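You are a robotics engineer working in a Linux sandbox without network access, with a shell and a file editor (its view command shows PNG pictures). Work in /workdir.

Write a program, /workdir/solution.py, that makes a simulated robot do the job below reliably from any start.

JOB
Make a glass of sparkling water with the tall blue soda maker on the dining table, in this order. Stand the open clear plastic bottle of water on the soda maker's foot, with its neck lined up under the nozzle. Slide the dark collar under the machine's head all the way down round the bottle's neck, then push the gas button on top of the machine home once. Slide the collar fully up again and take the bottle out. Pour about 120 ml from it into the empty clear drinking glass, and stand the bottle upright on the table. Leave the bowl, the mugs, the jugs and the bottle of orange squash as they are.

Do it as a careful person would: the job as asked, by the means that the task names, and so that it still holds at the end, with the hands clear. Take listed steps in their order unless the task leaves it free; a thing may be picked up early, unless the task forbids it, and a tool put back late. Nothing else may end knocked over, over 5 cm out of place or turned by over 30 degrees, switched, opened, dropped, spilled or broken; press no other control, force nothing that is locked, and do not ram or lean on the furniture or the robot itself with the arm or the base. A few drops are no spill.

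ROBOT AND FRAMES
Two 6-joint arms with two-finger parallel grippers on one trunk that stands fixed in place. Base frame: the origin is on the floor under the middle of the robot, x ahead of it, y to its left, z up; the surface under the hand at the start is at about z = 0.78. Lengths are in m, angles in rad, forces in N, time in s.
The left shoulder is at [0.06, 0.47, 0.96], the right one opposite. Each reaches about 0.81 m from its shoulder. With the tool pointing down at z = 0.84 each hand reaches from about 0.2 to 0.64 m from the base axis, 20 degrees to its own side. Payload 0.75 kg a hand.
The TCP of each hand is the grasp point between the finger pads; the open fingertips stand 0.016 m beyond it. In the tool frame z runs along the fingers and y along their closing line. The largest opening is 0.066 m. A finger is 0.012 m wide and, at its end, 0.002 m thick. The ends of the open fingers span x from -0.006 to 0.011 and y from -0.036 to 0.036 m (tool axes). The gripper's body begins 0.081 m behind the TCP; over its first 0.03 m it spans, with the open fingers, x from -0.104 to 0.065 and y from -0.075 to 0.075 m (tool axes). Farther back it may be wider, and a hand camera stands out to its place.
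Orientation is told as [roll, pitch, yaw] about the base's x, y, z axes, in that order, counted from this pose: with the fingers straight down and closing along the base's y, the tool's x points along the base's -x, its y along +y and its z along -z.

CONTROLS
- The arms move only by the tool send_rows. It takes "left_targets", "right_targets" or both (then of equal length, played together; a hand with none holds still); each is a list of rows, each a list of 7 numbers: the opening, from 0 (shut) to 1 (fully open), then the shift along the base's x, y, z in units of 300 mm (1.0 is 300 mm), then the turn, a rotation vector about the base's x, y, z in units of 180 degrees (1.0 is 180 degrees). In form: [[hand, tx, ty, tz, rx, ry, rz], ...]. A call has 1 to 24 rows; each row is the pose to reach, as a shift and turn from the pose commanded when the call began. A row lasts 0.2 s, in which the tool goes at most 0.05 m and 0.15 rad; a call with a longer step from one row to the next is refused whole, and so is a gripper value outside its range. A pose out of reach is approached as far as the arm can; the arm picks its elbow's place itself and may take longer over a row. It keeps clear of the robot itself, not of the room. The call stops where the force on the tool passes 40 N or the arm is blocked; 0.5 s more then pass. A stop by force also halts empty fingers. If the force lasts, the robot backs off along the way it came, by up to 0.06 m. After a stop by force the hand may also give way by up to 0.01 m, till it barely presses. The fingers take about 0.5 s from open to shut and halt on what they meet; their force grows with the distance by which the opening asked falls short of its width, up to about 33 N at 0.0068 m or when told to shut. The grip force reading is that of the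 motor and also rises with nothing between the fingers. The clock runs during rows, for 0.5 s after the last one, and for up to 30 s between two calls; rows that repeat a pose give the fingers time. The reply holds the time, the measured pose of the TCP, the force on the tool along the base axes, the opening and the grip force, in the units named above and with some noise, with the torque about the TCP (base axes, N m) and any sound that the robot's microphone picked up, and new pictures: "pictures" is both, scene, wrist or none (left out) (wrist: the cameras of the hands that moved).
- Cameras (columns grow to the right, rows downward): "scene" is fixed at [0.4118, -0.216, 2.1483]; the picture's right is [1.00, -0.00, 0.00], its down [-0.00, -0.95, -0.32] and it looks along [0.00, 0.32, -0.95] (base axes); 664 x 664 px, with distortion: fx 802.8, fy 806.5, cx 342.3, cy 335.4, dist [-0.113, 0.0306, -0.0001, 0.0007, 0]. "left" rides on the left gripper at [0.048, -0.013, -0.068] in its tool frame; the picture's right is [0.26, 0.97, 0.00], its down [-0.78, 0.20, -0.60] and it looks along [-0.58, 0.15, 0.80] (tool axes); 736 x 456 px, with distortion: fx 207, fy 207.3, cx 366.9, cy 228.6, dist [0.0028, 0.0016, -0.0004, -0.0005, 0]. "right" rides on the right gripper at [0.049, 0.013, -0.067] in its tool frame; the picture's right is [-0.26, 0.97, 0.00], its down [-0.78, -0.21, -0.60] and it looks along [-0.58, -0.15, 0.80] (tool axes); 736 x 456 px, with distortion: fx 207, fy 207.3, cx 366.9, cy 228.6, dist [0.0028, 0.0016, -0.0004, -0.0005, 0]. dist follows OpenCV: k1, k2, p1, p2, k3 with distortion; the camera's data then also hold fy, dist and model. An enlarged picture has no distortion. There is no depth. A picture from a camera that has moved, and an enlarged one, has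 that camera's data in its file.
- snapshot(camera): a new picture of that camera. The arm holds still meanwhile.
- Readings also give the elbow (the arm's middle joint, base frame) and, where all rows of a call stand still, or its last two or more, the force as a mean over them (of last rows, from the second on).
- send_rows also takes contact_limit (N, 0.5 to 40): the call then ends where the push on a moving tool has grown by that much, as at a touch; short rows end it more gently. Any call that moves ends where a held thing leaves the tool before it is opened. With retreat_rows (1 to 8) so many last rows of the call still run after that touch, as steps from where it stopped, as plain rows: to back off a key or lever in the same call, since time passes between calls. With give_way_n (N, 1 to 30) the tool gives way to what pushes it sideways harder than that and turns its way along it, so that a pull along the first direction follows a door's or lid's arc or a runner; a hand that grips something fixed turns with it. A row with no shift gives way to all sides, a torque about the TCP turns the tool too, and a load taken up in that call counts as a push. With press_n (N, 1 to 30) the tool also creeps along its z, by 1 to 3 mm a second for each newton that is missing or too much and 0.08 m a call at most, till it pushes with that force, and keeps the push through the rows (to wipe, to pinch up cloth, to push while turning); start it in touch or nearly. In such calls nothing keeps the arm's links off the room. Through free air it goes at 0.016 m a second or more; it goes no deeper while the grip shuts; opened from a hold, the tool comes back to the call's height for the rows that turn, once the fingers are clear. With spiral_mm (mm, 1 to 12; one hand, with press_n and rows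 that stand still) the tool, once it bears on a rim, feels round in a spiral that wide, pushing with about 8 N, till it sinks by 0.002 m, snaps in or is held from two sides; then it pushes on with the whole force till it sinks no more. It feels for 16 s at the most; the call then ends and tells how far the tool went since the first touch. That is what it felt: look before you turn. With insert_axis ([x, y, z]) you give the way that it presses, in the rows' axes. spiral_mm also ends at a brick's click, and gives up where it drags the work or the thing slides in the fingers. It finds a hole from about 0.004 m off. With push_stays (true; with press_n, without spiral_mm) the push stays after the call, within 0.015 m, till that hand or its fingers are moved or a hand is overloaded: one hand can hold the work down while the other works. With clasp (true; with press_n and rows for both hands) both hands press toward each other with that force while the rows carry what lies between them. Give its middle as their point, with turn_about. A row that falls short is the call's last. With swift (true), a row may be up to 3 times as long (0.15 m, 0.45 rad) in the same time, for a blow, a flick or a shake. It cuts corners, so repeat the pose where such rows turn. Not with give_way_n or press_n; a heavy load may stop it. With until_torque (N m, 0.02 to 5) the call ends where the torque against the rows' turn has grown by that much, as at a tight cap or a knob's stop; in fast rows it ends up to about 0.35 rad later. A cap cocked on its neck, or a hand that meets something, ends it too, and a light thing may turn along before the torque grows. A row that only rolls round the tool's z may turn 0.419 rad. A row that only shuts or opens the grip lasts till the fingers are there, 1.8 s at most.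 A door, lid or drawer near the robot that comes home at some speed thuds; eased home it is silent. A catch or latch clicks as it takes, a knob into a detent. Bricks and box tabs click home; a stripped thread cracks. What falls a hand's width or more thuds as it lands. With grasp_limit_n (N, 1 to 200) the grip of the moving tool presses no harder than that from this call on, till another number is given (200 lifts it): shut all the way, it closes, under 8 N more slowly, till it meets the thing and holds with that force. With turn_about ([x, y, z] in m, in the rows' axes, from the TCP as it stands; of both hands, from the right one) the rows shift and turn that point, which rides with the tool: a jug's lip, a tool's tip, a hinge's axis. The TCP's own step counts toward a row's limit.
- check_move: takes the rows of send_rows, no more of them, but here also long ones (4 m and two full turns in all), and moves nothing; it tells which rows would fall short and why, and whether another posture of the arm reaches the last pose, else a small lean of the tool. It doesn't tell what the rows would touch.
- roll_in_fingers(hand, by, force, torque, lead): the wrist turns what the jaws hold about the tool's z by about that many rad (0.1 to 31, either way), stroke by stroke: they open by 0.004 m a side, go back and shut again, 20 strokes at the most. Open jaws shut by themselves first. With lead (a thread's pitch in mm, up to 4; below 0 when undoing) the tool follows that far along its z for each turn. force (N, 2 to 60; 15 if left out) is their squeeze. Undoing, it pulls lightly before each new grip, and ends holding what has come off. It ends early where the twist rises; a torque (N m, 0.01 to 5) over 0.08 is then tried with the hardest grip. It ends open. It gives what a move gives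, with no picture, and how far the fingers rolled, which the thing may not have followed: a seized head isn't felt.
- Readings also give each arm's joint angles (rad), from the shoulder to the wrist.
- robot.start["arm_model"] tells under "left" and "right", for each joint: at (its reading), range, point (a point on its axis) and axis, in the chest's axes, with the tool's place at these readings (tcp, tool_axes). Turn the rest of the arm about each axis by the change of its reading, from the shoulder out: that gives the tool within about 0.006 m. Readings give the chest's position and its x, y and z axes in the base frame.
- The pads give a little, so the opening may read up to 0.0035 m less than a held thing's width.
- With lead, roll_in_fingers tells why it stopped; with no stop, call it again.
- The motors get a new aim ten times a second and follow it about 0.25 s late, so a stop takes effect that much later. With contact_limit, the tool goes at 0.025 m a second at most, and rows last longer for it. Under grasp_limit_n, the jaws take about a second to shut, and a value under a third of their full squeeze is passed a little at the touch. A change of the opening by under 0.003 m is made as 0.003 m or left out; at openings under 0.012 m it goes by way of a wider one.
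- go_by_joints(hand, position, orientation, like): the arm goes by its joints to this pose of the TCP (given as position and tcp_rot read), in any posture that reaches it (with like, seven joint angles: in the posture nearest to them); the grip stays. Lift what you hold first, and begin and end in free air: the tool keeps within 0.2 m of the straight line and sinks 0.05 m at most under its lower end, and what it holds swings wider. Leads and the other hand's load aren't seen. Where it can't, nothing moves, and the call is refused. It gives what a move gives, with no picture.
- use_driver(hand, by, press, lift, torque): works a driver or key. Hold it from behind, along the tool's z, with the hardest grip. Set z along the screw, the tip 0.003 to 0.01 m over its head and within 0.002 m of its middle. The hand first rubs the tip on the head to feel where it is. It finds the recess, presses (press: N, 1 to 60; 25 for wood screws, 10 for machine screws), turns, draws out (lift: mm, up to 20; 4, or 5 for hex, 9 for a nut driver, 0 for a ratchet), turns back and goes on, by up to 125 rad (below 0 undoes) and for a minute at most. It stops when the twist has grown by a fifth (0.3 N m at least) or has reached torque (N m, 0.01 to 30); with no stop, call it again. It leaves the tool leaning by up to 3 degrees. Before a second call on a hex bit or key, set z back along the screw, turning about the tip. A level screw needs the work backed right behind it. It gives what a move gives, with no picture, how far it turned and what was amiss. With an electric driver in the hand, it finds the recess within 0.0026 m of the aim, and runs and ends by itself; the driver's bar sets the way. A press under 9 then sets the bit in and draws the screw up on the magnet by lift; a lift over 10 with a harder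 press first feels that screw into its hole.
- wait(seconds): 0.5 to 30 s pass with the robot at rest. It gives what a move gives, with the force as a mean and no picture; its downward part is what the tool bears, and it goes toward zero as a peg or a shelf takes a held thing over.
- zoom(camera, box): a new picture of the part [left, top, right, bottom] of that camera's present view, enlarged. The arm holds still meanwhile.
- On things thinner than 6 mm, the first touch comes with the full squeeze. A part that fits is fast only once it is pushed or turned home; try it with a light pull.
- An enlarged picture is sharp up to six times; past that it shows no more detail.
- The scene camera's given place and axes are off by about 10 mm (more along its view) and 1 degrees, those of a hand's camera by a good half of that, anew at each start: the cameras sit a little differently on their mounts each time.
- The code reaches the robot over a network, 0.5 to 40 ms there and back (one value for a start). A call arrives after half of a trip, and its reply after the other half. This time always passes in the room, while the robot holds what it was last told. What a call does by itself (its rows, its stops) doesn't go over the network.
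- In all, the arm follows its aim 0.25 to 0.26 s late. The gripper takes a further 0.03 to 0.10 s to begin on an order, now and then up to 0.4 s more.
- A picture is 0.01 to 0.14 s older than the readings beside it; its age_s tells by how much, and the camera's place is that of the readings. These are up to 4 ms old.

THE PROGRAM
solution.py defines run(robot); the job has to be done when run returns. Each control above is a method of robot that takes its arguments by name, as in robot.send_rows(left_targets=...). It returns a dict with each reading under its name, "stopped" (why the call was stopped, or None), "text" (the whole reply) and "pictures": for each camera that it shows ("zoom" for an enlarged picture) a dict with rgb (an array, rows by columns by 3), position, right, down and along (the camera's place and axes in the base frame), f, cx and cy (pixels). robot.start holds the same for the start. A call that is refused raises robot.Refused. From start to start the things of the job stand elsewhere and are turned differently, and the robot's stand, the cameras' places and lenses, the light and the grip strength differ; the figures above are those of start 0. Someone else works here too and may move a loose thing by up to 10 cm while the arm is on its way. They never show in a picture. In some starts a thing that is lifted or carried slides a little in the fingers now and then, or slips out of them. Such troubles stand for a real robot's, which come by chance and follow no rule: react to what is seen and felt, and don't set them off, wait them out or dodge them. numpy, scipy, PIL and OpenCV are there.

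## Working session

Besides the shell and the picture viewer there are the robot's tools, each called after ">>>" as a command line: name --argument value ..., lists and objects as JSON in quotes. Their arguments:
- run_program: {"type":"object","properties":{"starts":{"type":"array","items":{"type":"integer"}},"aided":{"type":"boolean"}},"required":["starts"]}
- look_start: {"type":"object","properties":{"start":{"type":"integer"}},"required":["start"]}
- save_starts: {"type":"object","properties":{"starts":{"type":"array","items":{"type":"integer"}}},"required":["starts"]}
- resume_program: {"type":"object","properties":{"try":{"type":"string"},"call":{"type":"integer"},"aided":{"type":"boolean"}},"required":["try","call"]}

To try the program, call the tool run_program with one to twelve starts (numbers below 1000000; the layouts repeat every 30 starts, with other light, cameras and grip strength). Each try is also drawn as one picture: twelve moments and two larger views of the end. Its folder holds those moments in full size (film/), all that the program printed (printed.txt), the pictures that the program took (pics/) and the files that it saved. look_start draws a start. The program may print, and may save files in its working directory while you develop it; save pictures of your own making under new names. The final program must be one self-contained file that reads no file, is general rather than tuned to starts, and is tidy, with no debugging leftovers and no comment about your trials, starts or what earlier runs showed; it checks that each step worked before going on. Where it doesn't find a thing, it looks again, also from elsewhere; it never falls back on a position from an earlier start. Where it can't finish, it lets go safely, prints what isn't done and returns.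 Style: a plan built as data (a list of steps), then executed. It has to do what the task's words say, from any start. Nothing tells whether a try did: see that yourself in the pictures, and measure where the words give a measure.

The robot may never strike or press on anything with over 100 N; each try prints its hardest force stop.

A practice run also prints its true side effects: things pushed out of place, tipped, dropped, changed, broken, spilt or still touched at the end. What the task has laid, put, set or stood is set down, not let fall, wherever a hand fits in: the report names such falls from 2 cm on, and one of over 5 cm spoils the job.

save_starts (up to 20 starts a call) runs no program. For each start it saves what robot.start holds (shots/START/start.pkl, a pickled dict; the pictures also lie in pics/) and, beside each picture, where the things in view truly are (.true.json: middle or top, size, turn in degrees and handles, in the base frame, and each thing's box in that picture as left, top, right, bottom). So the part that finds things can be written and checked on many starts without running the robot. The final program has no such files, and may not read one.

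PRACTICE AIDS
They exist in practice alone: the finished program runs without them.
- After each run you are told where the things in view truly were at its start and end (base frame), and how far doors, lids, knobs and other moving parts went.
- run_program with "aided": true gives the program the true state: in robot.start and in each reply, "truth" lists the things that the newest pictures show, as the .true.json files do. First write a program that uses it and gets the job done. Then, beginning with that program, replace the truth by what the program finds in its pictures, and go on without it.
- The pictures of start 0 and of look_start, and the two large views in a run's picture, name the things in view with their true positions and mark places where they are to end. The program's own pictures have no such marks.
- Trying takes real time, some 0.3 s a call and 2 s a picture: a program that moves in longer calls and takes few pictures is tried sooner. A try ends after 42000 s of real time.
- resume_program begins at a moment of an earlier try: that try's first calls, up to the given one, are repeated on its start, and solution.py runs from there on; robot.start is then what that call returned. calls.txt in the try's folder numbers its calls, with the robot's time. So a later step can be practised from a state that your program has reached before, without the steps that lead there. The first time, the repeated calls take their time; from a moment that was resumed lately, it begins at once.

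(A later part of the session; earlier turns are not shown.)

```bash
cd /workdir; cat parts/f_pour.py parts/z_plan.py; cat parts/dev_log.py parts/dev_resume.py parts/dev_exp.py parts/dev_after.py; cat lg.sh seg.sh; ls runs tools
```

```text
# ---------------------------------------------------------------- pouring

def volume_at(level):
    (r0, z0), (r1, z1) = GLASS_INSIDE
    radius = np.interp(level, (z0, z1), (r0, r1))
    return 1e6 * np.pi / 3 * (level - z0) * (r0 ** 2 + r0 * radius + radius ** 2)


class Gauge:
    """Reads the level in the glass from the side, with the camera of a hand that holds still.

    The level is the height on the far wall up to which the picture differs from
    one that was taken before the water ran.
    """

    STAND = np.array([-0.33, -0.45, 0.21])  # ahead of the nozzle, left of the glass, over the table
    HEIGHTS = np.arange(-0.01, 0.09, 0.0005)
    MENISCUS = 0.001

    def __init__(self, job):
        self.job, self.arm, self.eyes, self.belief = job, job.arm, job.eyes, job.belief
        self.before, self.level = None, GLASS_INSIDE[0][1]

    def set_up(self):
        """Takes up its stand, and tells the heading from there to the glass."""
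        glass = self.belief.pose("glass").p
        stand = self.STAND + (self.job.seat[0], glass[1], TABLE)
        self.arm.go(self.arm.level(stand, deg(26)))
        self.eyes.confirm("machine")
        return heading_of(glass - stand)

    def picture(self):
        return self.eyes.close_up(self.arm.side, self.belief.pose("glass").place(0.05 * UP), 0.2)

    def far_wall(self, view):
        """The logarithm of the colours on the far wall, by height and angle."""
        relative = self.belief.relative(view, "glass")
        angles = heading_of(relative.inverse().p) + deg(np.arange(140, 221, 2))
        radii = np.interp(self.HEIGHTS, *np.transpose(GLASS_INSIDE)[::-1])
        points = radii[:, None, None] * [direction(a) for a in angles] + self.HEIGHTS[:, None, None] * UP
        return np.log(view.colours(view.project(relative.place(points)), 1.0) + 20)

    def zero(self):
        """Makes sure of the glass, and takes the picture to compare with."""
        self.arm.wait(0.5)
        self.belief.loosen("joints", 0.01)
        self.eyes.confirm("machine")
        self.belief.loosen("glass", [0.007, 0.007, 0.003, 0, 0, 0])
        view = self.picture()
        if self.belief.observe(view, "glass", 0.5) < 0.5:
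            raise Failed("the glass is not where it was seen")
        self.before = self.far_wall(view)

    def read(self):
        """The volume in the glass."""
        wall, kernel = self.far_wall(self.picture()), np.ones((5, 3), np.uint8)
        wall -= np.median((wall - self.before)[self.HEIGHTS > self.level], axis=0)
        beyond = wall - np.clip(wall, cv2.erode(self.before, kernel), cv2.dilate(self.before, kernel))
        changed = np.median(np.minimum(np.linalg.norm(beyond, axis=-1), 0.1), axis=1)
        steps = np.convolve(changed, np.repeat((-0.1, 0.1), 10), "same")
        steps *= (self.HEIGHTS > self.level - 0.004) & (self.HEIGHTS < self.level + 0.02)
        if steps.max() > 0.015:
            self.level = max(self.HEIGHTS[steps.argmax()] - self.MENISCUS, GLASS_INSIDE[0][1] + 0.001)
        return volume_at(self.level)


class Pouring:
    """Rolls the bottle about the fingers, with its mouth to the left, till the gauge reads the volume."""

    ASKEW = deg(64)  # between the fingers and the gauge's line of sight, which passes beside the bottle
    SHORT = 10       # the most by which the volume may fall short

    def __init__(self, job):
        self.job, self.arm, self.eyes, self.belief = job, job.arm, job.eyes, job.belief
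        self.gauge = Gauge(job.helper)
        self.heading = self.poured = 0.0

    @property
    def bottle(self):
        return self.belief.pose("bottle", self.arm.reading)

    @property
    def tilt(self):
        return np.arctan2(self.bottle.R[:, 2] @ direction(self.heading + np.pi / 2), self.bottle.R[2, 2])

    def pose(self, tilt):
        """The hand's pose for a tilt: the neck nears the glass as the bottle's body rises."""
        held, axes = self.belief.local("bottle"), attitude(self.heading)
        axes = turn(-tilt * direction(self.heading)) @ turn(np.cross(axes @ held.R[:, 2], UP)) @ axes
        aside = 0.022 + 0.115 * max(0, 1 - tilt / deg(65))
        height = max(0.159, NECK * np.cos(tilt) + 0.055 * np.sin(tilt) + Job.CARRY)
        neck = self.belief.pose("glass").p + aside * direction(self.heading - np.pi / 2) + height * UP
        return Pose(neck - axes @ held.p, axes)

    def prepare(self):
        self.arm.park()
        self.eyes.find("glass")
        self.job.helper.get_bearings(self.job)
        self.heading = self.gauge.set_up() - self.ASKEW

    def tip_to(self, tilt, pace=0.015):
        path = [self.arm.joints]
        for part in np.linspace(self.tilt, tilt, 2 + int(abs(tilt - self.tilt) / 0.08))[1:]:
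            path.append(self.arm.solve(self.pose(part), path[-1], FREELY))
        self.arm.travel(path, pace)

    def aim(self, tilt):
        """Tips the bottle, and sees from the hand and from above where its mouth has got to."""
        self.tip_to(tilt)
        self.job.check_hold(0.005)
        self.belief.loosen("joints", 0.01)
        self.belief.observe(self.eyes.close_up("scene", self.bottle.place(-0.08 * UP)), "bottle", 0.45)

    def roll(self, angle):
        """Tips the bottle on by the wrist alone."""
        self.arm.nudge(np.r_[0, 0, 0, -angle * self.arm.reading.tool.R[:, 2]], 0.02, FREELY)

    def trickle(self, volume):
        """Tips on in small steps till the water runs, and keeps it running gently till there is enough."""
        readings = [self.poured] * 2
        while len(readings) < 80 and self.tilt < deg(95):
            missing, gain = volume - self.poured, self.poured - readings[-2]
            if missing < 0.3 * gain + 2:
                return
            running = self.poured > readings[0] + 2
            self.roll(deg(0.5) * (gain < min(24, missing / 2)) if running else deg(1.2))
            readings.append(self.poured)
            self.poured = max(self.poured, self.gauge.read())
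        raise Failed("too little water has run")

    def run(self, volume):
        job, arm = self.job, self.arm
        if self.poured >= volume - self.SHORT:
            return
        if not arm.holding:
            self.prepare()
            job.take_out()
        job.carry((self.pose(0) @ self.belief.local("bottle")).p)
        job.check_hold(0.005)
        try:
            arm.move(self.pose(0), 0.015, FREELY)
            for tilt in deg([35, 55, 68]):
                self.aim(tilt)
            arm.move(self.pose(deg(70)), 0.01, FREELY)
            self.gauge.zero()
            while self.poured < volume - self.SHORT:
                self.trickle(volume)
                self.roll(deg(-10))
                arm.wait(1.5)
                self.poured = self.gauge.read()
            print(f"The glass holds about {self.poured:.0f} ml.")
        finally:
            self.tip_to(0.0, 0.02)
            arm.move(job.hovering_at(job.base), 0.015, FREELY)


Step = namedtuple("Step", "what action arguments")

PLAN = [
    Step("find the soda maker, the bottle and the glass", Job.survey, ()),
    Step("stand the bottle under the nozzle", Job.seat_bottle, ()),
    Step("slide the collar down", Job.slide_collar, (COLLAR_TRAVEL,)),
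    Step("push the gas button", Job.push_button, ()),
    Step("slide the collar up", Job.slide_collar, (0.0,)),
    Step("point the right hand's camera at the glass", Job.watch_glass, ()),
    Step("take the bottle out", Job.take_out, ()),
    Step("pour 120 ml into the glass", Job.pour, (120,)),
    Step("stand the bottle on the table", Job.stand_bottle, ()),
]
TRIES = 8


def attempt(robot, action, *arguments):
    """Runs an action; returns what went wrong, or None."""
    try:
        action(*arguments)
    except (Failed, robot.Refused) as trouble:
        return str(trouble)
    return None


def carry_out(robot, job, step):
    """Tries a step till it works, as long as the robot can get back to a safe and known state."""
    for _ in range(TRIES):
        trouble = attempt(robot, step.action, job, *step.arguments)
        if trouble is None:
            return True
        print(f"Trying to {step.what}: {trouble}.")
        if all(attempt(robot, job.recover) for _ in range(3)):
            break
    return False


def run(robot):
    job = Job(robot, "left", helper=Job(robot, "right"))
    for index, step in enumerate(PLAN):
        if not carry_out(robot, job, step):
            print("Not done: " + "; ".join(rest.what for rest in PLAN[index:]) + ".")
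            return
        print(f"Done: {step.what}.")


# ---- DEV
import pickle, copy, time, traceback, sys
LOG = []
TRUTH = {}
JOB = []
STD = ('left_', 'right_', 'chest', 'clock', 'left joints', 'right joints')
def mm(v): return np.round(np.asarray(v) * 1000, 1).tolist()
def dg(v): return np.round(np.degrees(v), 1).tolist()
def callers(): return '<'.join(f.name for f in traceback.extract_stack()[::-1] if f.name not in ('g', 'callers', 'play', 'send', 'nudge', '_logged_view', 'travel', 'attempt', 'run', 'wrapped', '<module>', '<listcomp>', '<genexpr>', '__init__', 'view') and 'solution' in f.filename)
def state(b): return dict(x=b.x.copy(), P=b.P.copy(), home={k: tuple(v) for k, v in b.home.items()}, parent=dict(b.parent))
def armstate(a): return dict(aim=a.aim.copy(), trim=a.trim.copy(), grip=a.grip, strained=a.strained)
class Spy:
    def __init__(s, robot):
        s._r = robot; s.start = robot.start; s.Refused = robot.Refused; s.n = 0; s.t = 0; s._truth(robot.start)
    def _truth(s, r):
        for t in r.get('truth', []) or []: TRUTH[t['name']] = dict(t, n=s.n)
    def __getattr__(s, k):
        f = getattr(s._r, k)
        def g(**kw):
            r = f(**kw); s.n += 1; s._truth(r); s.t = r.get('clock', s.t)
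            if k in ('send_rows', 'wait', 'go_by_joints'):
                extra = [l for l in r['text'].split('\n') if l.strip() and not l.startswith(STD + ('stops so far',))]
                LOG.append(dict(k=k, n=s.n, kw=kw, r={a: b for a, b in r.items() if a not in ('pictures', 'text')}, by=callers(), side=JOB[0].arm.side))
                j = JOB[0]; a = j.arm
                if 'machine' in j.belief.home:
                    q = j.links.joints(r); tool = tool_reading(r, a.side); rd = Reading(tool, q, j.links.forward(q)[0].inverse() @ tool, 0); p = j.belief.pose('hand', rd)
                    print(f"{s.n} t{s.t:.0f} {callers()[:60]} {mm(j.machine.inverse().place(p.p))} F{np.round(r[a.side + '_ft_force']).astype(int).tolist()} pitch {dg(np.arcsin(-p.R[2,2]))} roll {dg(np.arccos(-tool.R[2,0]))} op {r[a.side + '_opening']}", *(['!!', r['stopped'], extra] if extra or r['stopped'] else []))
            return r
        return g
def versus(job):
    b = job.belief; m = b.pose('machine'); o = ''
    seat = TRUTH.get("soda maker's seat")
    if seat:
        org = np.array(seat['top']) - [0, 0, .015]
        for n, tn, off in (('bottle', 'soda bottle', .114 - NECK), ('glass', 'juice glass', .0475)):
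            if n in b.home and tn in TRUTH and TRUTH[tn]['n'] == job.arm.robot.n:
                p = m.inverse() @ b.pose(n, job.arm.reading); t = TRUTH[tn]
                o += f" {n} true {mm(t['centre'] - org)} tilt {t['tilt']} err {mm(p.place([0, 0, off]) - (t['centre'] - org))};"
        c = TRUTH.get('soda maker collar'); o += f" collar {c and c['now']}/{-b.local('collar').p[2]:.4f}"
    return o
_view_init = View.__init__
def _logged_view(self, picture, reading, on_hand):
    _view_init(self, picture, reading, on_hand)
    p = dict(picture); p['rgb'] = cv2.imencode('.png', np.ascontiguousarray(p['rgb']))[1]
    j = JOB[0]
    LOG.append(dict(k='view', n=j.arm.robot.n, tag=[], by=callers(), on_hand=on_hand, side=j.links.side, view=(p, (tuple(reading.tool), reading.joints, tuple(reading.rest), reading.opening)),
                    state=state(j.belief), arm=armstate(j.arm), truth=copy.deepcopy(TRUTH)))
    self.entry = LOG[-1]; self.shares = []
View.__init__ = _logged_view
_observe = Belief.observe
def _logged_observe(self, view, name, needed, **k):
    share = _observe(self, view, name, needed, **k); view.shares.append((name, round(float(share), 2)))
    if name not in view.entry['tag']: view.entry['tag'].append(name)
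    view.entry['after'] = state(self)
    return share
Belief.observe = _logged_observe
def _after(cls, name):
    f = getattr(cls, name)
    def wrapped(self, *a, **k):
        r = f(self, *a, **k); j = JOB[0]; e = [l for l in LOG if l['k'] == 'view'][-1]; e['after'] = state(j.belief)
        held = f" held {mm(j.belief.local('bottle').p)} {dg(j.belief.local('bottle').R[1:, 2])} lean {dg(j.belief.pose('bottle', j.arm.reading).R[:2, 2])}" if j.arm.holding else ''
        base = f" base {mm(j.machine.inverse().place(j.base))}" if 'bottle' in j.belief.home and a[:1] == ('bottle',) else ''
        print(f"   {e['n']} {name} {a[:1]} -> {round(float(r), 2)} {SHARES}{base}{held}{versus(j)}"); SHARES.clear()
        return r
    setattr(cls, name, wrapped)
SHARES = []
def _sharing(self, view, name, needed, **k):
    s = _logged_observe(self, view, name, needed, **k); SHARES.append(round(float(s), 2)); return s
Belief.observe = _sharing
_after(Eyes, 'look'); _after(Eyes, 'locate')
_read = Gauge.read
def _logged_read(self):
    v = _read(self); p = MAIN[0].pouring; b = p.bottle
    print(f"   gauge {v:.0f} ml tilt {dg(p.tilt)} lip {mm(turn(-p.heading * UP) @ (b.place((0.228 - NECK) * UP) - p.belief.pose('glass').p))}"); return v
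Gauge.read = _logged_read
_job_init = Job.__init__
class Own:
    def __init__(s, robot, job): s._r = robot; s._j = job
    def __getattr__(s, k): JOB[:] = [s._j]; return getattr(s._r, k)
MAIN = []
def _job(self, robot, *a, **k): JOB[:] = MAIN[:] = [self]; _job_init(self, Own(robot, self), *a, **k)
Job.__init__ = _job
_run = run
def run(robot):
    robot = Spy(robot)
    try:
        _run(robot)
        if 'AFTER' in globals(): AFTER(MAIN[0])
    except Exception: print(traceback.format_exc())
    pickle.dump(dict(log=LOG, start={k: v for k, v in robot.start.items() if k != 'pictures'}), open('log.pkl', 'wb'))
    print('\n' * 1500)

import base64
SAVED = pickle.loads(base64.b64decode("gASVe1gAAAAAAAB9lCiMBXN0YXJ0lH2UKIwHc3RvcHBlZJROjAR0ZXh0lIwAlIwFY2xvY2uUR0BpKZmZmZmajA1sZWZ0X3Bvc2l0aW9ulF2UKEc/3LDye7L+xUc/0QyylenhsUc/8FYEGJN0vGWMDGxlZnRfdGNwX3JvdJRdlChHP/V41P3ztkZHP3ysCDEm6XlHwABFocrAgxJljA1sZWZ0X2Z0X2ZvcmNllF2UKEe/yZmZmZmZmkc/6ZmZmZmZmkfADMzMzMzMzWWMDmxlZnRfZnRfdG9ycXVllF2UKEe/yuFHrhR64Ue/164UeuFHrkc/qZmZmZmZmmWMDGxlZnRfb3BlbmluZ5RHP6J7sv7FbV2MEGxlZnRfZ3Jhc3BfZm9yY2WURz+5mZmZmZmajBFsZWZ0X2pvaW50IGFuZ2xlc5RdlChHP9/vnbItDlZHv8EGJN0vGqBHAAAAAAAAAABHQANsi0OVgQZHP7O2RaHKwINHv9/O2RaHKwJHv/oxJul41P5ljApsZWZ0X2VsYm93lF2UKEc/s6+36Q/5ckc/3YKpkwvg30c/9D1wo9cKPWWMDnJpZ2h0X3Bvc2l0aW9ulF2UKEc/1vTw2ETQFEe/5Dye7L+xW0c/8fDYRNATqWWMDXJpZ2h0X3RjcF9yb3SUXZQoR7/jQ5WBBiTdR7/3752yLQ5WRz+7ZFocrAgxZYwOcmlnaHRfZnRfZm9yY2WUXZQoRz/TMzMzMzMzR7/jMzMzMzMzR7/ZmZmZmZmaZYwPcmlnaHRfZnRfdG9ycXVllF2UKEcAAAAAAAAAAEc/nrhR64UeuEe/hHrhR64Ue2WMDXJpZ2h0X29wZW5pbmeURz+w2ETQE6kqjBFyaWdodF< truncated 17944 characters >nhEXz7Hr6+mx0rvY+PPYxChwJfxHe96IRtpc43Az2G8dS9u5ZCPrIBexb5IjC+8sMDPugdUD686m7/kIk/viBKg3pzYCe+F7fYlUW8Qb20OulgihFMPrpnY1xryWE+qjLHDDRY9T28mPvVsgTsPSabWr/bEuu9MxMF8JtCEz3ChuClEKAivlwBtEX93Ye+4UELSyPdhr4ugs/5mKSRPgARqAl97WQ+DiDp3Ak3lL454G7Q+RYovgaYQi3iojI+shaL0W2IM777XC+yC09mPt6n4odtP2o+lp2zdEslVj4gONIXW1p/vmO0ku0UfHO+dZNSbuc6jb6Dnw53BnuXvnSkkd6RB58+PGp4aw/chb5qV/QD4XZgPs+FiLZg3nw+RJEJfyW2Tz727bcr8vCgPtI2nKK/F1e+BrebS5zGe751lAQEBMlVvQzbmJEr2n49HhscaAE1Lb7WIZvMR29pvQaHudNqmGC9ZiQbMALsMD3x8C70IbYkPj/TwC7ZXV0+Dt8+/tdaI75HK4/ZEtNhPrDRwDXdBUW+cxAQO0sugz2aJ5ZvyUl9PvBpLrVtDX8+kx4ASoyG2L3Z08qx0sYkPsTUuscYODA+1BIHpVI1X70yETBKBd6OPkbC1xqfj1e+Fnh7vSt3eD7zojBPP2tRPhzZC+lW444+STJ2pAMwWb6CexI0mX8CPqMgOXxMri0+Q4FzNNn6CL6uVOrTKUZhPspTlyym3DS+QJ5wCpXGUT5iXguaWJJwPvhqrx2GAJm+K8xRQUArj7676QBpGnuHPo7r9BofLbE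+vOrNWndHiT5cQBGBqcODvhgwdVi2TAc+QMAg2fWFSb7SNpyivxdXvlFZOapnKqM+xxEdQD3jeD5yvBY1JaC3vcxUKXyVetO9UvL39mksRL5a9JUUJ4K1PVCJdgo745u9WpQnxsVVQb2q7nbowBNkvrJtIxamoSC+wimduPjsM76KpmVwGjdEvqSFBupC7l0+aA7sWNp+hr07Aklr5hpovqiNjXnmxGE+4FJ4Gl5mCj7E4m7l1k0gPrRFsj7gfk0+k63VdIAJe71w4rKYS0n1PnxxTm7pQNs+2yJF2uF6jT60eWS2fYJ5vlzq7D5vzXQ+0gTG2Z+kBD+QARjRkUmWvpJW8nJW6JK+SEbbtwd3kb6ib0/zObXHvnWrsECD5NM+vsH7R7EptL7ySXr2hUv3vqYtYuZtB9S+Ql/4eHAhzj4gNARYmnr4Pq5XH+cmDM4+iDyrrFCG8r727Gc8r83bPisc+v9nCPI+klZQW0klUr4Gt5tLnMZ7vscRHUA943g+k6xE50NkBT9wg2bcR80oPjBPKCdLKC0+JH6DVn/0dr54UTGir4QRvq3Jqbtltww+NMDNH0itv72avhSHPlvYPiDefmt95eo+VliftKtxJr76bfzhNkJrPiSujfxBIzo+YDaF6Ce7fT1xMRuMEPGxvnv9zj0P0eM+1g7vDte6KD7yDyhiEv4XvnDQbQWdakG+bJanuT15bz2K6TxqFT/5PeXeV1NqbhC+6nY/MCBOtr2pcd8Wbmi6vcmfUdpSY6I96uC0hHpnJj4O9nVRE7qmPbsKJDaBxOE9UgSddVZtxb0c630VbZgWPi5L6OtH29E9jDoGvNLmAj644aS3RtBAvm5gVoHjoU++Uq3ZK8jRRL6A7mZfhoZVvs6yMaxQFWI+JkxwGL1OSj6SV8A7R98CvjSzSfj65/O9DURlPLrdk711lAQEBMlVvXK8FjUloLe9cINm3EfNKD6F5vihC45EPlR59t4WaAK+sBKMSvGcJz4DeN563jPlPSgn7gHGCuG9dVlK38l5cz38FQqO8T39PbwaTWHzud+9VsV/13oAcT36ipRAhbiovVr8Wxt+KIQ9lhU/z8y8ybzsRyj06R4Svu6FtdnKkwu+s/A0Fpd6WL0eMR3zlZhJvaaGLzj+nGq9Ro0blcAUmTye9z9dIgXtvQrUTVKR1QO+SmeSrwRMxL36lGBLqBy+vVUHR71Vk5q9EO0K8aefKj7GFCQNF9+2PVqB4q9jqfE92j2ukK6/yb1LlXdoHzYmPvtZ78xMc8I9Djvh84rvEj4RtuYGngxNvsLDo1pzuFG+FuRXBlCCN77M/R4aAxRjvup2xie72V8+Yb53UPpLWT7Dzz3IGdoVvnRydiqC8e094lMU/C9krL0M25iRK9p+PcxUKXyVetO9ME8oJ0soLT5UefbeFmgCvji+kgrB8UM+zJhE4bhhKT4fPsK5vO7rPU+vekt8AuW98uzq7OW8TD14jP7CeGTXvSQ1WpijQfQ9s0sJ2iPiRr1KIBnrwXy2vbb6s/+8QLI9GNl0V0fM47yCOVOKWikgvtpMxqIwWPu9V4UVFkJFYL2GMp6RN9RgvU+Stx6hUoG98jH9XxEzsDzYclquWwODvo6NayoOeH4+OFBONIlpGb703ABFna4ZvtwyVIYaZTG+Ll4eQXQYdL54Zmq+sW1IPmkqX6zDYVk+qPDWOfSFPz46wlLUC+2OPj11msTtKoS+9Gh8aV8afD6MgEFo+3NdPlxdyHNPFL6+BG1AAIK9pL5ssLn6Y46jPtQJSEUKNMs+nY+mvPqcoL6BMyMZoyt9vh7lDF3xd3g+EZnhEXz7Hr4eGxxoATUtvlLy9/ZpLES+JH6DVn/0dr6wEoxK8ZwnPsyYROG4YSk+/lPEAO9Llj706C79rL0Nvh0ErtWIYfQ9B66/XglysT0X9X0yQgh+vkeBKppxHXQ+PEJWefC5Bb7YHckjXDAhvjfwxEYJpiQ+eGFYS4+EUr2GgdQ/RtB5vg9Et6IRMnw+ESxk0zl4p71c85MwsXbTvYHBG7mnxfC9VIV0MspMHz1gwa3Tdv7OPVggaVKXWeg9Tnwyd0FJpz0/svtqxpmhPd6ORWnvWHQ90Mi/wA0BEL5wlkV/JFiXvVzZbHahjdO9XoUk1WnqrD3dmuUvAqAIvvggOxJzU7G9/3ysYgbq9L2GTeC9PXMwPsRVXdBC3DI+lPjFq/RTFT41mMBIc8hFPvoWsqAnSkC+04j2mRYcPb72UvxfUtz5PTTktVBQGdG9vpsdK72Pjz3WIZvMR29pvVr0lRQngrU9eFExoq+EEb4DeN563jPlPR8+wrm87us99Ogu/ay9Db7CjZRCN1lFPpJNfiI1b8g966SNLav+Qb1cHcHBv7O/Pf/Fjn6o4Na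9BPFIfMGdFL2YSLTEriyZPT54d6G5F5W9m3S36NWaxjxweAUa4TYDPuDchtMD3uA9lBE5bN/cQj2OZ2jnWdpCPUIzo9nCVGM9NJGMcggWkrw0iLVeZCbdPdw87R2uGvO9flTSbhd3mb06MJG6aYufvSKGE7Q6hoQ92oMkqEfuCT5fpvMB70iSPdyA2qMNwMQ9crOchCiqpr0LujE/01r6PSLub/IDano9XsaAQ+4b5j3yEQQW0rsivh7cPEkEKjO+nn6crQumKb7h6IZEU7Q3vu25MHvpE0Y+2NqQEnS8LD6PXMlRUtvlvbypUBP7ede9jEKHAl/Ed70Gh7nTaphgvVCJdgo745u9rcmpu2W3DD4oJ+4BxgrhvU+vekt8AuW9HQSu1Yhh9D2STX4iNW/IPae/1GR5ZUU+UvpZaYo/XD2YD+2gu9TgPahj4G/Y6sK9R94mN+hVUD2wJP44cxKNvQhMnX9sjWU9/XQPkEt/rbzQnzkxuPv0vYR5ZjTbEPC9EREXTvd/PL0/qDkM7vYuvR1+pkT0s0+9RDDjAUrgfTwUfu2LvwaIPSAyLuj/YJU9DGRZJXF3Nj3EXUY/LX9PPWDXNEL/MlC9PIxrm5Q9vb06WnQYaYMTvR4qWoevdl89fCi5VQNzVr2xLPz1wQ+SPas+18RpA3Y93kJgTCrPgz1sqZJYYA/BvThyJaX6r9i9JZ1SZ1Se4738sECEzVrRvUGjHujvIPY9POFH6JpAxD0IlWJRkQ6rPQi7/9P5nIG96IRtpc43Az1mJBswAuwwPVqUJ8bFVUG9NMDNH0itv711WUrfyXlzPfLs6uzlvEw9B66/XglysT3rpI0tq/5BvVL6WWmKP1w9X6IiK4N5RT4icbdGjN2WPdCr2iAIXnq9nTHkI8DNGL0EJpWLU9YXPajJ5naBokC9iu+j4254ZzwSLEZVJiSzPd5d77hZPYw9OKmNOyEs4jxG+noK3lHVPIpcl/81FmQ8lRnd+Gfe3buEDhkOHkXePoBqRcnkcqC+VsodCCf3UD5gk95y5qBCvujinvVxmVW+/E8jTWHS1z4OTJFyX8FovgIl7iF2FGO+PJ+/GsrIZT59ykkqh6aTvuaTyRQrfZ4+ONtQUC1ajb4Gsc9jFhvavv5WW/BwNew+rvpsbL0p7b4pqCcKI9G9vtJYtII4HZU+G1git2rRtD5IeHYA3yjWPmdpy3HBwbE+hvHUvbuWQj7x8C70IbYkPqrudujAE2S+mr4Uhz5b2D78FQqO8T39PXiM/sJ4ZNe9F/V9MkIIfr5cHcHBv7O/PZgP7aC71OA9InG3Rozdlj2PaZCIMnDaPjBqqhDQl7g+BPZAt7I8Sb6ynFKw/hhcvk6PbcZLXTc+Cs5dpgVre72J7LZwGIHRPtKW2K2V2XC+b1FnVVYM8D3cAUP8Dl/ZvcIvCGkJ5yK+BgAB6wcAUT3uSX6TX8zXPhConQwPadY+/I23y/tTKT5Huhrkb/RCvmavde7E/2I+OFNmS7sq6j69wKR5rqhwPiPYRPcY6mk+HLKVQUZSJz62QIbH8LacPh61mwkenKm+VG+iLSpHkT5A+a2c4WLuvqCDvbHul+G+yKmDi6mK4j5sHTI9sLe1vvJkxg8UiaO+JXr8LnAisT4eav3jS/21Pu8NlqjZWOI+sgF7FvkiML4/08Au2V1dPrJtIxamoSC+IN5+a33l6j68Gk1h87nfvSQ1WpijQfQ9R4EqmnEddD7/xY5+qODWvahj4G/Y6sK90KvaIAheer0waqoQ0Je4PmSSAujN/+Q+GBvmB7geOT7W3saSlLEtPkvVANu7tuk9y3qM5C67QD3aw7qlzbSyvgCZ3fI5V9o+LM8YFdSMCj7Ghkzp5jMVvj4QkhI5KCK+rEwPrINOUT1SAwqQ0sIpvlBSUvaQnj2+MtwgBV2sQj5krSIlaxgkvrqFqlIGGiW+96e5Qw0kF74DXupIdGIivljrHZVswQm+l+GQRNnyGb4BxikVJ7g9vkbtMDw+XmA+0DozxSVdL779Zx7Cq+xTPkcXLxjNNlm+6P5oCFyWYb6/+hEtiTZfvsV3qWtMjW0+TtY85icEWj5W/WdUPg0Dvox5O8TK8Uq+8sMDPugdUD4O3z7+11ojvsIpnbj47DO+VliftKtxJr5WxX/XegBxPbNLCdoj4ka9PEJWefC5Bb4E8Uh8wZ0UvUfeJjfoVVA9nTHkI8DNGL0E9kC3sjxJvhgb5ge4Hjk+0FZhyOLYcz63oKlUadJCPgE1jqHXYxw+L3TRqaMSUz1aZPyW2RgWPqHc+acvTTy+UlSL553X0D2ukblG+CGoPfBL5T4HeuK9RNXS7oYCED1t3bEZ2fATvoln/FBTKTs+S0GM36eNUr7kSDnf34lSPl5KP/acbde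9RuzIty4aZT4IQz/qjPAJvow7qLVLyDq+6rVja8U+Gz4X27wQ/W5wvi9eIGlBJCI+QgqFtk/uXb4RA1I77yRVvhTB7psNgnm+RJF7Vu3Wdz4sJR5FyMZwPh6yPvjvZHI+ovsFcX4Ufb7acHmYG01Nvoqca7grsGY+vOpu/5CJP75HK4/ZEtNhPoqmZXAaN0S++m384TZCaz76ipRAhbiovUogGevBfLa92B3JI1wwIb6YSLTEriyZPbAk/jhzEo29BCaVi1PWFz2ynFKw/hhcvtbexpKUsS0+t6CpVGnSQj71u2dqN2SvPpQRyUtCT1A+Zr/jzdxakb0sxV7zrHFYvmCgFIQ+iV0+hnt10KBwzb12v1sJ4gzdPS5wATt+Us09mMGjPfB6/rwUCp9oWztUPm4zEo/KA1G+XmXfBPfZOj5IriUXJxowvkLSntwJo0Y+6u2ZPuqlEj7fB3vQ670yvj96I7qgJyA+/Ebdd128Mr4Tg62pDslUPkq6WsFeIXI+om0YhY6mQD4iAhqwVbI9PqKMUkbem2U+GDYA6MyKcb4M/mq8y9B8vvalfIUeGmE+v42wgkytgD5eZWkHf5sVPptNarnI31W+IEqDenNgJ76w0cA13QVFvqSFBupC7l0+JK6N/EEjOj5a/FsbfiiEPbb6s/+8QLI9N/DERgmmJD4+eHehuReVvQhMnX9sjWU9qMnmdoGiQL1Oj23GS103PkvVANu7tuk9ATWOoddjHD6UEclLQk9QPtBNsX/sALA+MnT4OkmPkj0RD23GrMQ1PmZ/0iLyWVS+VZGlEEd5vj1zyXNVHnfKPQYzj4ikvAQ+CU7+uEvhMr3wZKMcshp5vd6S9L6NPXo9C+xyO6y+db2WHyf9iyhyPcIOnc9Fymy9ylDHCt/xez38okXTiGtWPSFtPpJGjFy9ept1PGIgXT14q8P3VNWRvU6rBSIvaZe96COCUVn6fr0rcoTH4wZ5vVpbBN3BWZ69+p7tjDf5oj33V4tVurOoPUhbY3KbQ1s9fW3fwtXGr70UI+bbzPdkvWTEIlzFxY09F7fYlUW8Qb1zEBA7Sy6DPWgO7Fjafoa9YDaF6Ce7fT2WFT/PzLzJvBjZdFdHzOO8eGFYS4+EUr2bdLfo1ZrGPP10D5BLf628iu+j4254ZzwKzl2mBWt7vct6jOQuu0A9L3TRqaMSUz1mv+PN3FqRvTJ0+DpJj5I9AAqSoPfGsD6oafX69o92vbjmYPP3MYc9QtFggh5k9Lx0igwRrbLLPIuL1kCw9yi9GLdnyCiSVjziQ1oZ4A3YPgli212vnb2+oN5Wx68FhL7mLrz53c1tviE35K5TjnO+/ttJSRaixL4NJILctddVPk2Dh2RdLmA+1sTsntVaeD4A6bzb61uZPoDCFeXwYKC+CmA4+6mQbj5CmZKxXqXRvkxJdQd7Mfc+hgb6Ey0O+L5gP1yPi8HhvqD+u3oYQIE+ajGZ1T5K2j6yA33zVbzbPpnRWbCAtMW+tDrpYIoRTD6aJ5ZvyUl9PjsCSWvmGmi+cTEbjBDxsb7sRyj06R4SvoI5U4paKSC+hoHUP0bQeb5weAUa4TYDPtCfOTG4+/S9EixGVSYksz2J7LZwGIHRPtrDuqXNtLK+WmT8ltkYFj4sxV7zrHFYvhEPbcasxDU+qGn1+vaPdr0UG1TdGvPwPu0X6AuQkcG+jfATLGA/Pb54CB5DynbuvUzlVDM5k3S+7NROO32Loj26sc/3tZ7DPn6Kr/1VWdo+004YSuutgT6tjU/rVy+CPpk2UkRbZFO+xuVONUta4T5goij7FKODPqRwFSjT1H4+GjnLOEuCcD6qRqlhqiayPpa6cw5zWcC+0H+HWJlroj6/f0pNBg7uvowehhc/POy+8N9TAHoW7j6ACU24D0DTvnRBUnXWPbi+nIew5IoyzT5nvAFr3nWfvoSMZ8R3TOI+umdjXGvJYT7waS61bQ1/PqiNjXnmxGE+e/3OPQ/R4z7uhbXZypMLvtpMxqIwWPu9D0S3ohEyfD7g3IbTA97gPYR5ZjTbEPC93l3vuFk9jD3SltitldlwvgCZ3fI5V9o+odz5py9NPL5goBSEPoldPmZ/0iLyWVS+uOZg8/cxhz3tF+gLkJHBvvCTY+0MA/E+lXCF4wHVY75q0dAO6Mx3PrgEwHVy4Su+ttPeVX2Gab0dMTjH86gjvvc8Ncxc6Ti+6EioMu0SOj68dhrCdL8uPgDxj4HxdiG+Qjw7LLVAMz6YfDGpT0HDPfDrYRrrTr893pCqzPKStz2ExXG3vYLyPSVFZtm0xAC+csYDQG9y4j2KaPpv5a4wvqhqCGdhEiS+sOTPlMhw/j1TGDHEDscQvgUzgtSdDSM+UPuEb84dFT4kcR+gQOL9PXITmnJiLyE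+qjLHDDRY9T2THgBKjIbYveBSeBpeZgo+1g7vDte6KD6z8DQWl3pYvVeFFRZCRWC9ESxk0zl4p72UETls39xCPRERF073fzy9OKmNOyEs4jxvUWdVVgzwPSzPGBXUjAo+UlSL553X0D2Ge3XQoHDNvVWRpRBHeb49QtFggh5k9LyN8BMsYD89vpVwheMB1WO+rDFt7V35dz57+uVbveL+vSS9AK20ova9HvU+I1MGKj1G/4r9zMDhvXK6OmmUg0e+8vtnH7sRMj51a2SbJSw8PiYnzcALkwU+aJ9x36cMID5+NpgbEoqyvdzzlXy0F7s9xmxX5G8wtL2KQJ1+3jHwPap5AXkAEPI98C19RfPU3z3SA0bMr0wKPj7tt/qlKcW9vIfmRiOJMr7e5UTCMYgXvrfOULO1rjw+TMYM8tdJtD0/lzbrR5fZvSIWOZWAh/29vJj71bIE7D3Z08qx0sYkPsTibuXWTSA+8g8oYhL+F74eMR3zlZhJvYYynpE31GC9XPOTMLF2072OZ2jnWdpCPT+oOQzu9i69Rvp6Ct5R1TzcAUP8Dl/ZvcaGTOnmMxW+rpG5RvghqD12v1sJ4gzdPXPJc1Ued8o9dIoMEa2yyzx4CB5DynbuvWrR0A7ozHc+e/rlW73i/r1nf7hAI6CwPvQc8zn9Uze+cGzO/Uf2aD2mBDv0w95jPn7C0IGvmTw+RxgTdEy9N766EPT6wgYvvrASGgTf+WE+sgDg3E3ROL7MSYU/EoKwPVJHO5RY4+Q92s1FkEDfw72Fz8x5gQUZPlgABZf/GNO9P1Pj1z0lCD5wQMbUncNAPhpTbNupW0S+HBr31XICQL5OrhZ471wfvuYTVmircl4+FkU+Mo8BOD4skCE6/II3vrgu2zCesi6+Jptav9sS673E1LrHGDgwPrRFsj7gfk0+cNBtBZ1qQb6mhi84/pxqvU+Stx6hUoG9gcEbuafF8L1CM6PZwlRjPR1+pkT0s0+9ilyX/zUWZDzCLwhpCecivj4QkhI5KCK+8EvlPgd64r0ucAE7flLNPQYzj4ikvAQ+i4vWQLD3KL1M5VQzOZN0vrgEwHVy4Su+JL0ArbSi9r30HPM5/VM3vmBiBXF5qa8+zJ4hJsSLmz2kFDxAEMyRvZbzRBA1jmO9YG2eAkAjYj28G+8jbaJUPdUQWK1DJpC9JDpWbX+oZD0YAil1yoTcvLre3i7yQhO9PPxoHMRz8jzYttQm0hFHvQdEPf2x4Pw8Ap0xmnJGNr0cf4zFU+ttvSLXIi2ke3I984c5penObj2qEv/gkfdOPZBmIowYQIy9JN6JdUPNZb1+yq1ibxplPWDgwmB3bVs9MxMF8JtCEz3UEgelUjVfvZOt1XSACXu9bJanuT15bz1GjRuVwBSZPPIx/V8RM7A8VIV0MspMHz00kYxyCBaSvEQw4wFK4H08lRnd+Gfe3bsGAAHrBwBRPaxMD6yDTlE9RNXS7oYCED2YwaM98Hr+vAlO/rhL4TK9GLdnyCiSVjzs1E47fYuiPbbT3lV9hmm9HvU+I1MGKj1wbM79R/ZoPcyeISbEi5s96rWDoPfGsD6UdJRijARob21llH2UKIwFc2NlbmWUakgBAABqSwEAAEsAhZRqTQEAAIeUUpQoSwFLA4WUalUBAACJQxgAAAAAAAAAAAAAAAAAAAAAAAAAAAAAAACUdJRiakgBAABqSwEAAEsAhZRqTQEAAIeUUpQoSwFLA0sDhpRqVQEAAIlDSAAAAAAAAPA/AAAAAAAAAAAAAAAAAAAAAAAAAAAAAAAAAAAAAAAA8D8AAAAAAAAAAAAAAAAAAAAAAAAAAAAAAAAAAAAAAADwP5R0lGKGlIwFbW91bnSUamYBAABqbAEAAIaUjAZqb2ludHOUamYBAABqbAEAAIaUjAZjb2xsYXKUakgBAABqSwEAAEsAhZRqTQEAAIeUUpQoSwFLA4WUalUBAACJQxgAAAAAAAAAgAAAAAAAAACAUrgehetRuL+UdJRiakgBAABqSwEAAEsAhZRqTQEAAIeUUpQoSwFLA0sDhpRqVQEAAIlDSAAAAAAAAPA/AAAAAAAAAAAAAAAAAAAAAAAAAAAAAAAAAAAAAAAA8D8AAAAAAAAAAAAAAAAAAAAAAAAAAAAAAAAAAAAAAADwP5R0lGKGlIwHbWFjaGluZZRqSAEAAGpLAQAASwCFlGpNAQAAh5RSlChLAUsDhZRqVQEAAIlDGN1nFxCbSuM/lpmZmZmZyT/2KFyPwvXoP5R0lGJqSAEAAGpLAQAASwCFlGpNAQAAh5RSlChLAUsDSwOGlGpVAQAAiUNIAAAAAAAA8D8AAAAAAAAAAAAAAAAAAAAAAAAAAAAAAAAAAAAAAADwPwAAAAAAAAAAAAAAAAAAAAAAAAA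AAAAAAAAAAAAAAPA/lHSUYoaUjAZib3R0bGWUakgBAABqSwEAAEsAhZRqTQEAAIeUUpQoSwFLA4WUalUBAACJQxim1w23NBbjP4AnaR1AT8s/VOOlm8Qg8D+UdJRiakgBAABqSwEAAEsAhZRqTQEAAIeUUpQoSwFLA0sDhpRqVQEAAIlDSAAAAAAAAPA/AAAAAAAAAAAAAAAAAAAAAAAAAAAAAAAAAAAAAAAA8D8AAAAAAAAAAAAAAAAAAAAAAAAAAAAAAAAAAAAAAADwP5R0lGKGlIwFZ2xhc3OUakgBAABqSwEAAEsAhZRqTQEAAIeUUpQoSwFLA4WUalUBAACJQxg718svFKLZP8YsKP8Nt9k/9ihcj8L16D+UdJRiakgBAABqSwEAAEsAhZRqTQEAAIeUUpQoSwFLA0sDhpRqVQEAAIlDSAAAAAAAAPA/AAAAAAAAAAAAAAAAAAAAAAAAAAAAAAAAAAAAAAAA8D8AAAAAAAAAAAAAAAAAAAAAAAAAAAAAAAAAAAAAAADwP5R0lGKGlHWMBnBhcmVudJR9lChqYwEAAE5qcQEAAE5qcwEAAE5qdQEAAGqDAQAAaoMBAABOapEBAABOap8BAABOdXWMA2FybZR9lCiMA2FpbZRqSAEAAGpLAQAASwCFlGpNAQAAh5RSlChLAUsGhZRqVQEAAIlDMKKux7Ok6t8/Wiz7TSxowL9Gk7o+E08DQMiF9M4Rf7I/xjSg49RE4L8Z5Y7V/C76v5R0lGKMBHRyaW2UakgBAABqSwEAAEsAhZRqTQEAAIeUUpQoSwFLAksGhpRqVQEAAIlDYADQfpX54zO/KOAAvczRab+AuGsNsUtuv6bCDgir7Gy/JMua2DyPej/6SEqQnOdsP/pYGu/zD2u/WCCHl+T5db8AAAAAAAAAAHCISAATkVc/0teVlkpBYD8AKH9Pn1BBP5R0lGKMBGdyaXCURz/hmZmZmZmajAhzdHJhaW5lZJSJdXUu"))
def _run(robot):
    pics = {c: robot._r.snapshot(camera=c)["pictures"][c] for c in ("scene", "left", "right")}
    robot.n = 3; robot.start = dict(SAVED["start"], pictures=pics); robot._truth(robot.start)
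    job = Job(robot, "left", helper=Job(robot, "right")); b = job.belief; s = SAVED["state"]
    b.x, b.P, b.home, b.parent = s["x"], s["P"], {k: Pose(*v) for k, v in s["home"].items()}, s["parent"]
    vars(job.arm).update(SAVED["arm"])
    EXP(job)

def spy(job):
    job.eyes.view("left"); m = TRUTH["soda maker"]
    print("      TRUE collar", TRUTH["soda maker collar"]["now"], "machine", m["centre"], m["yaw"], "tilt", m["tilt"], m["foot_top_z"], "believed", round(job.dropped, 4))
def spying(cls, name):
    f = getattr(cls, name)
    def wrapped(self, *a, **k):
        r = f(self, *a, **k); spy(MAIN[0]); return r
    setattr(cls, name, wrapped)
spying(Job, "drive_tab"); spying(Job, "lift_tab"); spying(Arm, "set_grip")
def EXP(job):
    print(attempt(job.arm.robot, job.slide_collar, 0.0))
    print(attempt(job.arm.robot, job.slide_collar, COLLAR_TRAVEL))
    Job.PRISING = deg(9)
    print(attempt(job.arm.robot, job.slide_collar, 0.0))
def AFTER(job):
    """view of the glass from above"""
    job.arm.park(); job.eyes.locate('glass'); g = job.belief.pose('glass').p
    job.eyes.close_up('scene', g + .04 * UP, .25)
    job.pouring.gauge.picture()
    LEVEL(job)
def LEVEL(job):
    h = job.helper; h.belief.put('bottle', job.machine.inverse() @ job.belief.pose('bottle'), [0.003, 0.003, 3e-4, 1e-3, 1e-3, 1e-3], 'machine')
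    h.eyes.close_up('right', h.base + .11 * UP, .3)
_prepare = Pouring.prepare
def _prepare2(self): _prepare(self); LEVEL(self.job)
Pouring.prepare = _prepare2
#!/bin/sh
grep -v '^$' /workdir/runs/$1/printed.txt | sed "s/; glass true[^;]*//; s/ bottle true/ B/; s/ op 0.0/ o/" | cut -c1-${2:-170}
#!/bin/sh
# seg.sh run from-regex count [cols]
grep -v '^$' /workdir/runs/$1/printed.txt | sed "s/; glass true[^;]*//; s/ bottle true/ B/; s/ op 0.0/ o/; s/<slide_collar//; s/<reach_neck<pick_up//" | awk "/$2/{f=1} f{print}" | head -$3 | cut -c1-${4:-150}
runs:
003_start0
004_start0
005_start10
005_start6
005_start9
006_start1
006_start2
006_start3
006_start4
006_start5
006_start6
006_start7
006_start8
007_start6
008_start0
009_start0
010_start0
011_start0
012_start0
013_start0
015_start1
015_start10
015_start11
015_start12
015_start2
015_start3
015_start4
015_start5
015_start6
015_start7
015_start8
015_start9
016_start0
016_start17
016_start7
017_start0
017_start17
017_start7
018_start7
019_start7
020_start7
021_start7
022_start2
022_start21
022_start6
022_start7
023_start0
023_start10
023_start2
023_start6
024_start10
024_start17
024_start21
024_start6
025_start10
025_start22
025_start6
025_start9
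026_start0
026_start2
027_start0
027_start2
027_start6
027_start7
028_start10
028_start31
028_start33
028_start34
028_start35
028_start38
028_start41
028_start42
028_start43
028_start44
028_start45
028_start9
029_start16
030_start9
031_start9

tools:
bfit.py
bundle.py
ffit.py
fric.py
g.pkl
g2.pkl
geo.py
kin.py
last.py
mfit.py
mfit2.log
mfit2.py
mkresume.py
mock.py
mont.py
raw.py
reach.py
rp.py
sub.py
sum_loc.py
summ.py
t_aim.py
t_all.py
t_b.py
t_b2.py
t_blue.py
t_cal.py
t_cb.py
t_clear.py
t_col.py
t_crop.py
t_diff.py
t_f.py
t_false.py
t_far.py
t_fill.py
t_fric.py
t_g.py
t_g3.py
t_gauge.py
t_gf.py
t_gfit.py
t_gs.py
t_held.py
t_lag.py
t_loc.py
t_lv.py
t_man.py
t_prof.py
t_pv.py
t_raw.py
t_scene.py
t_seat.py
t_shape.py
t_side.py
t_slid.py
t_sweep.py
t_tab.py
t_tau.py
t_tilt.py
t_vol.py
t_wall.py
t_z.py
t_zoom.py
t_zsweep.py
up.py
viz.py
```

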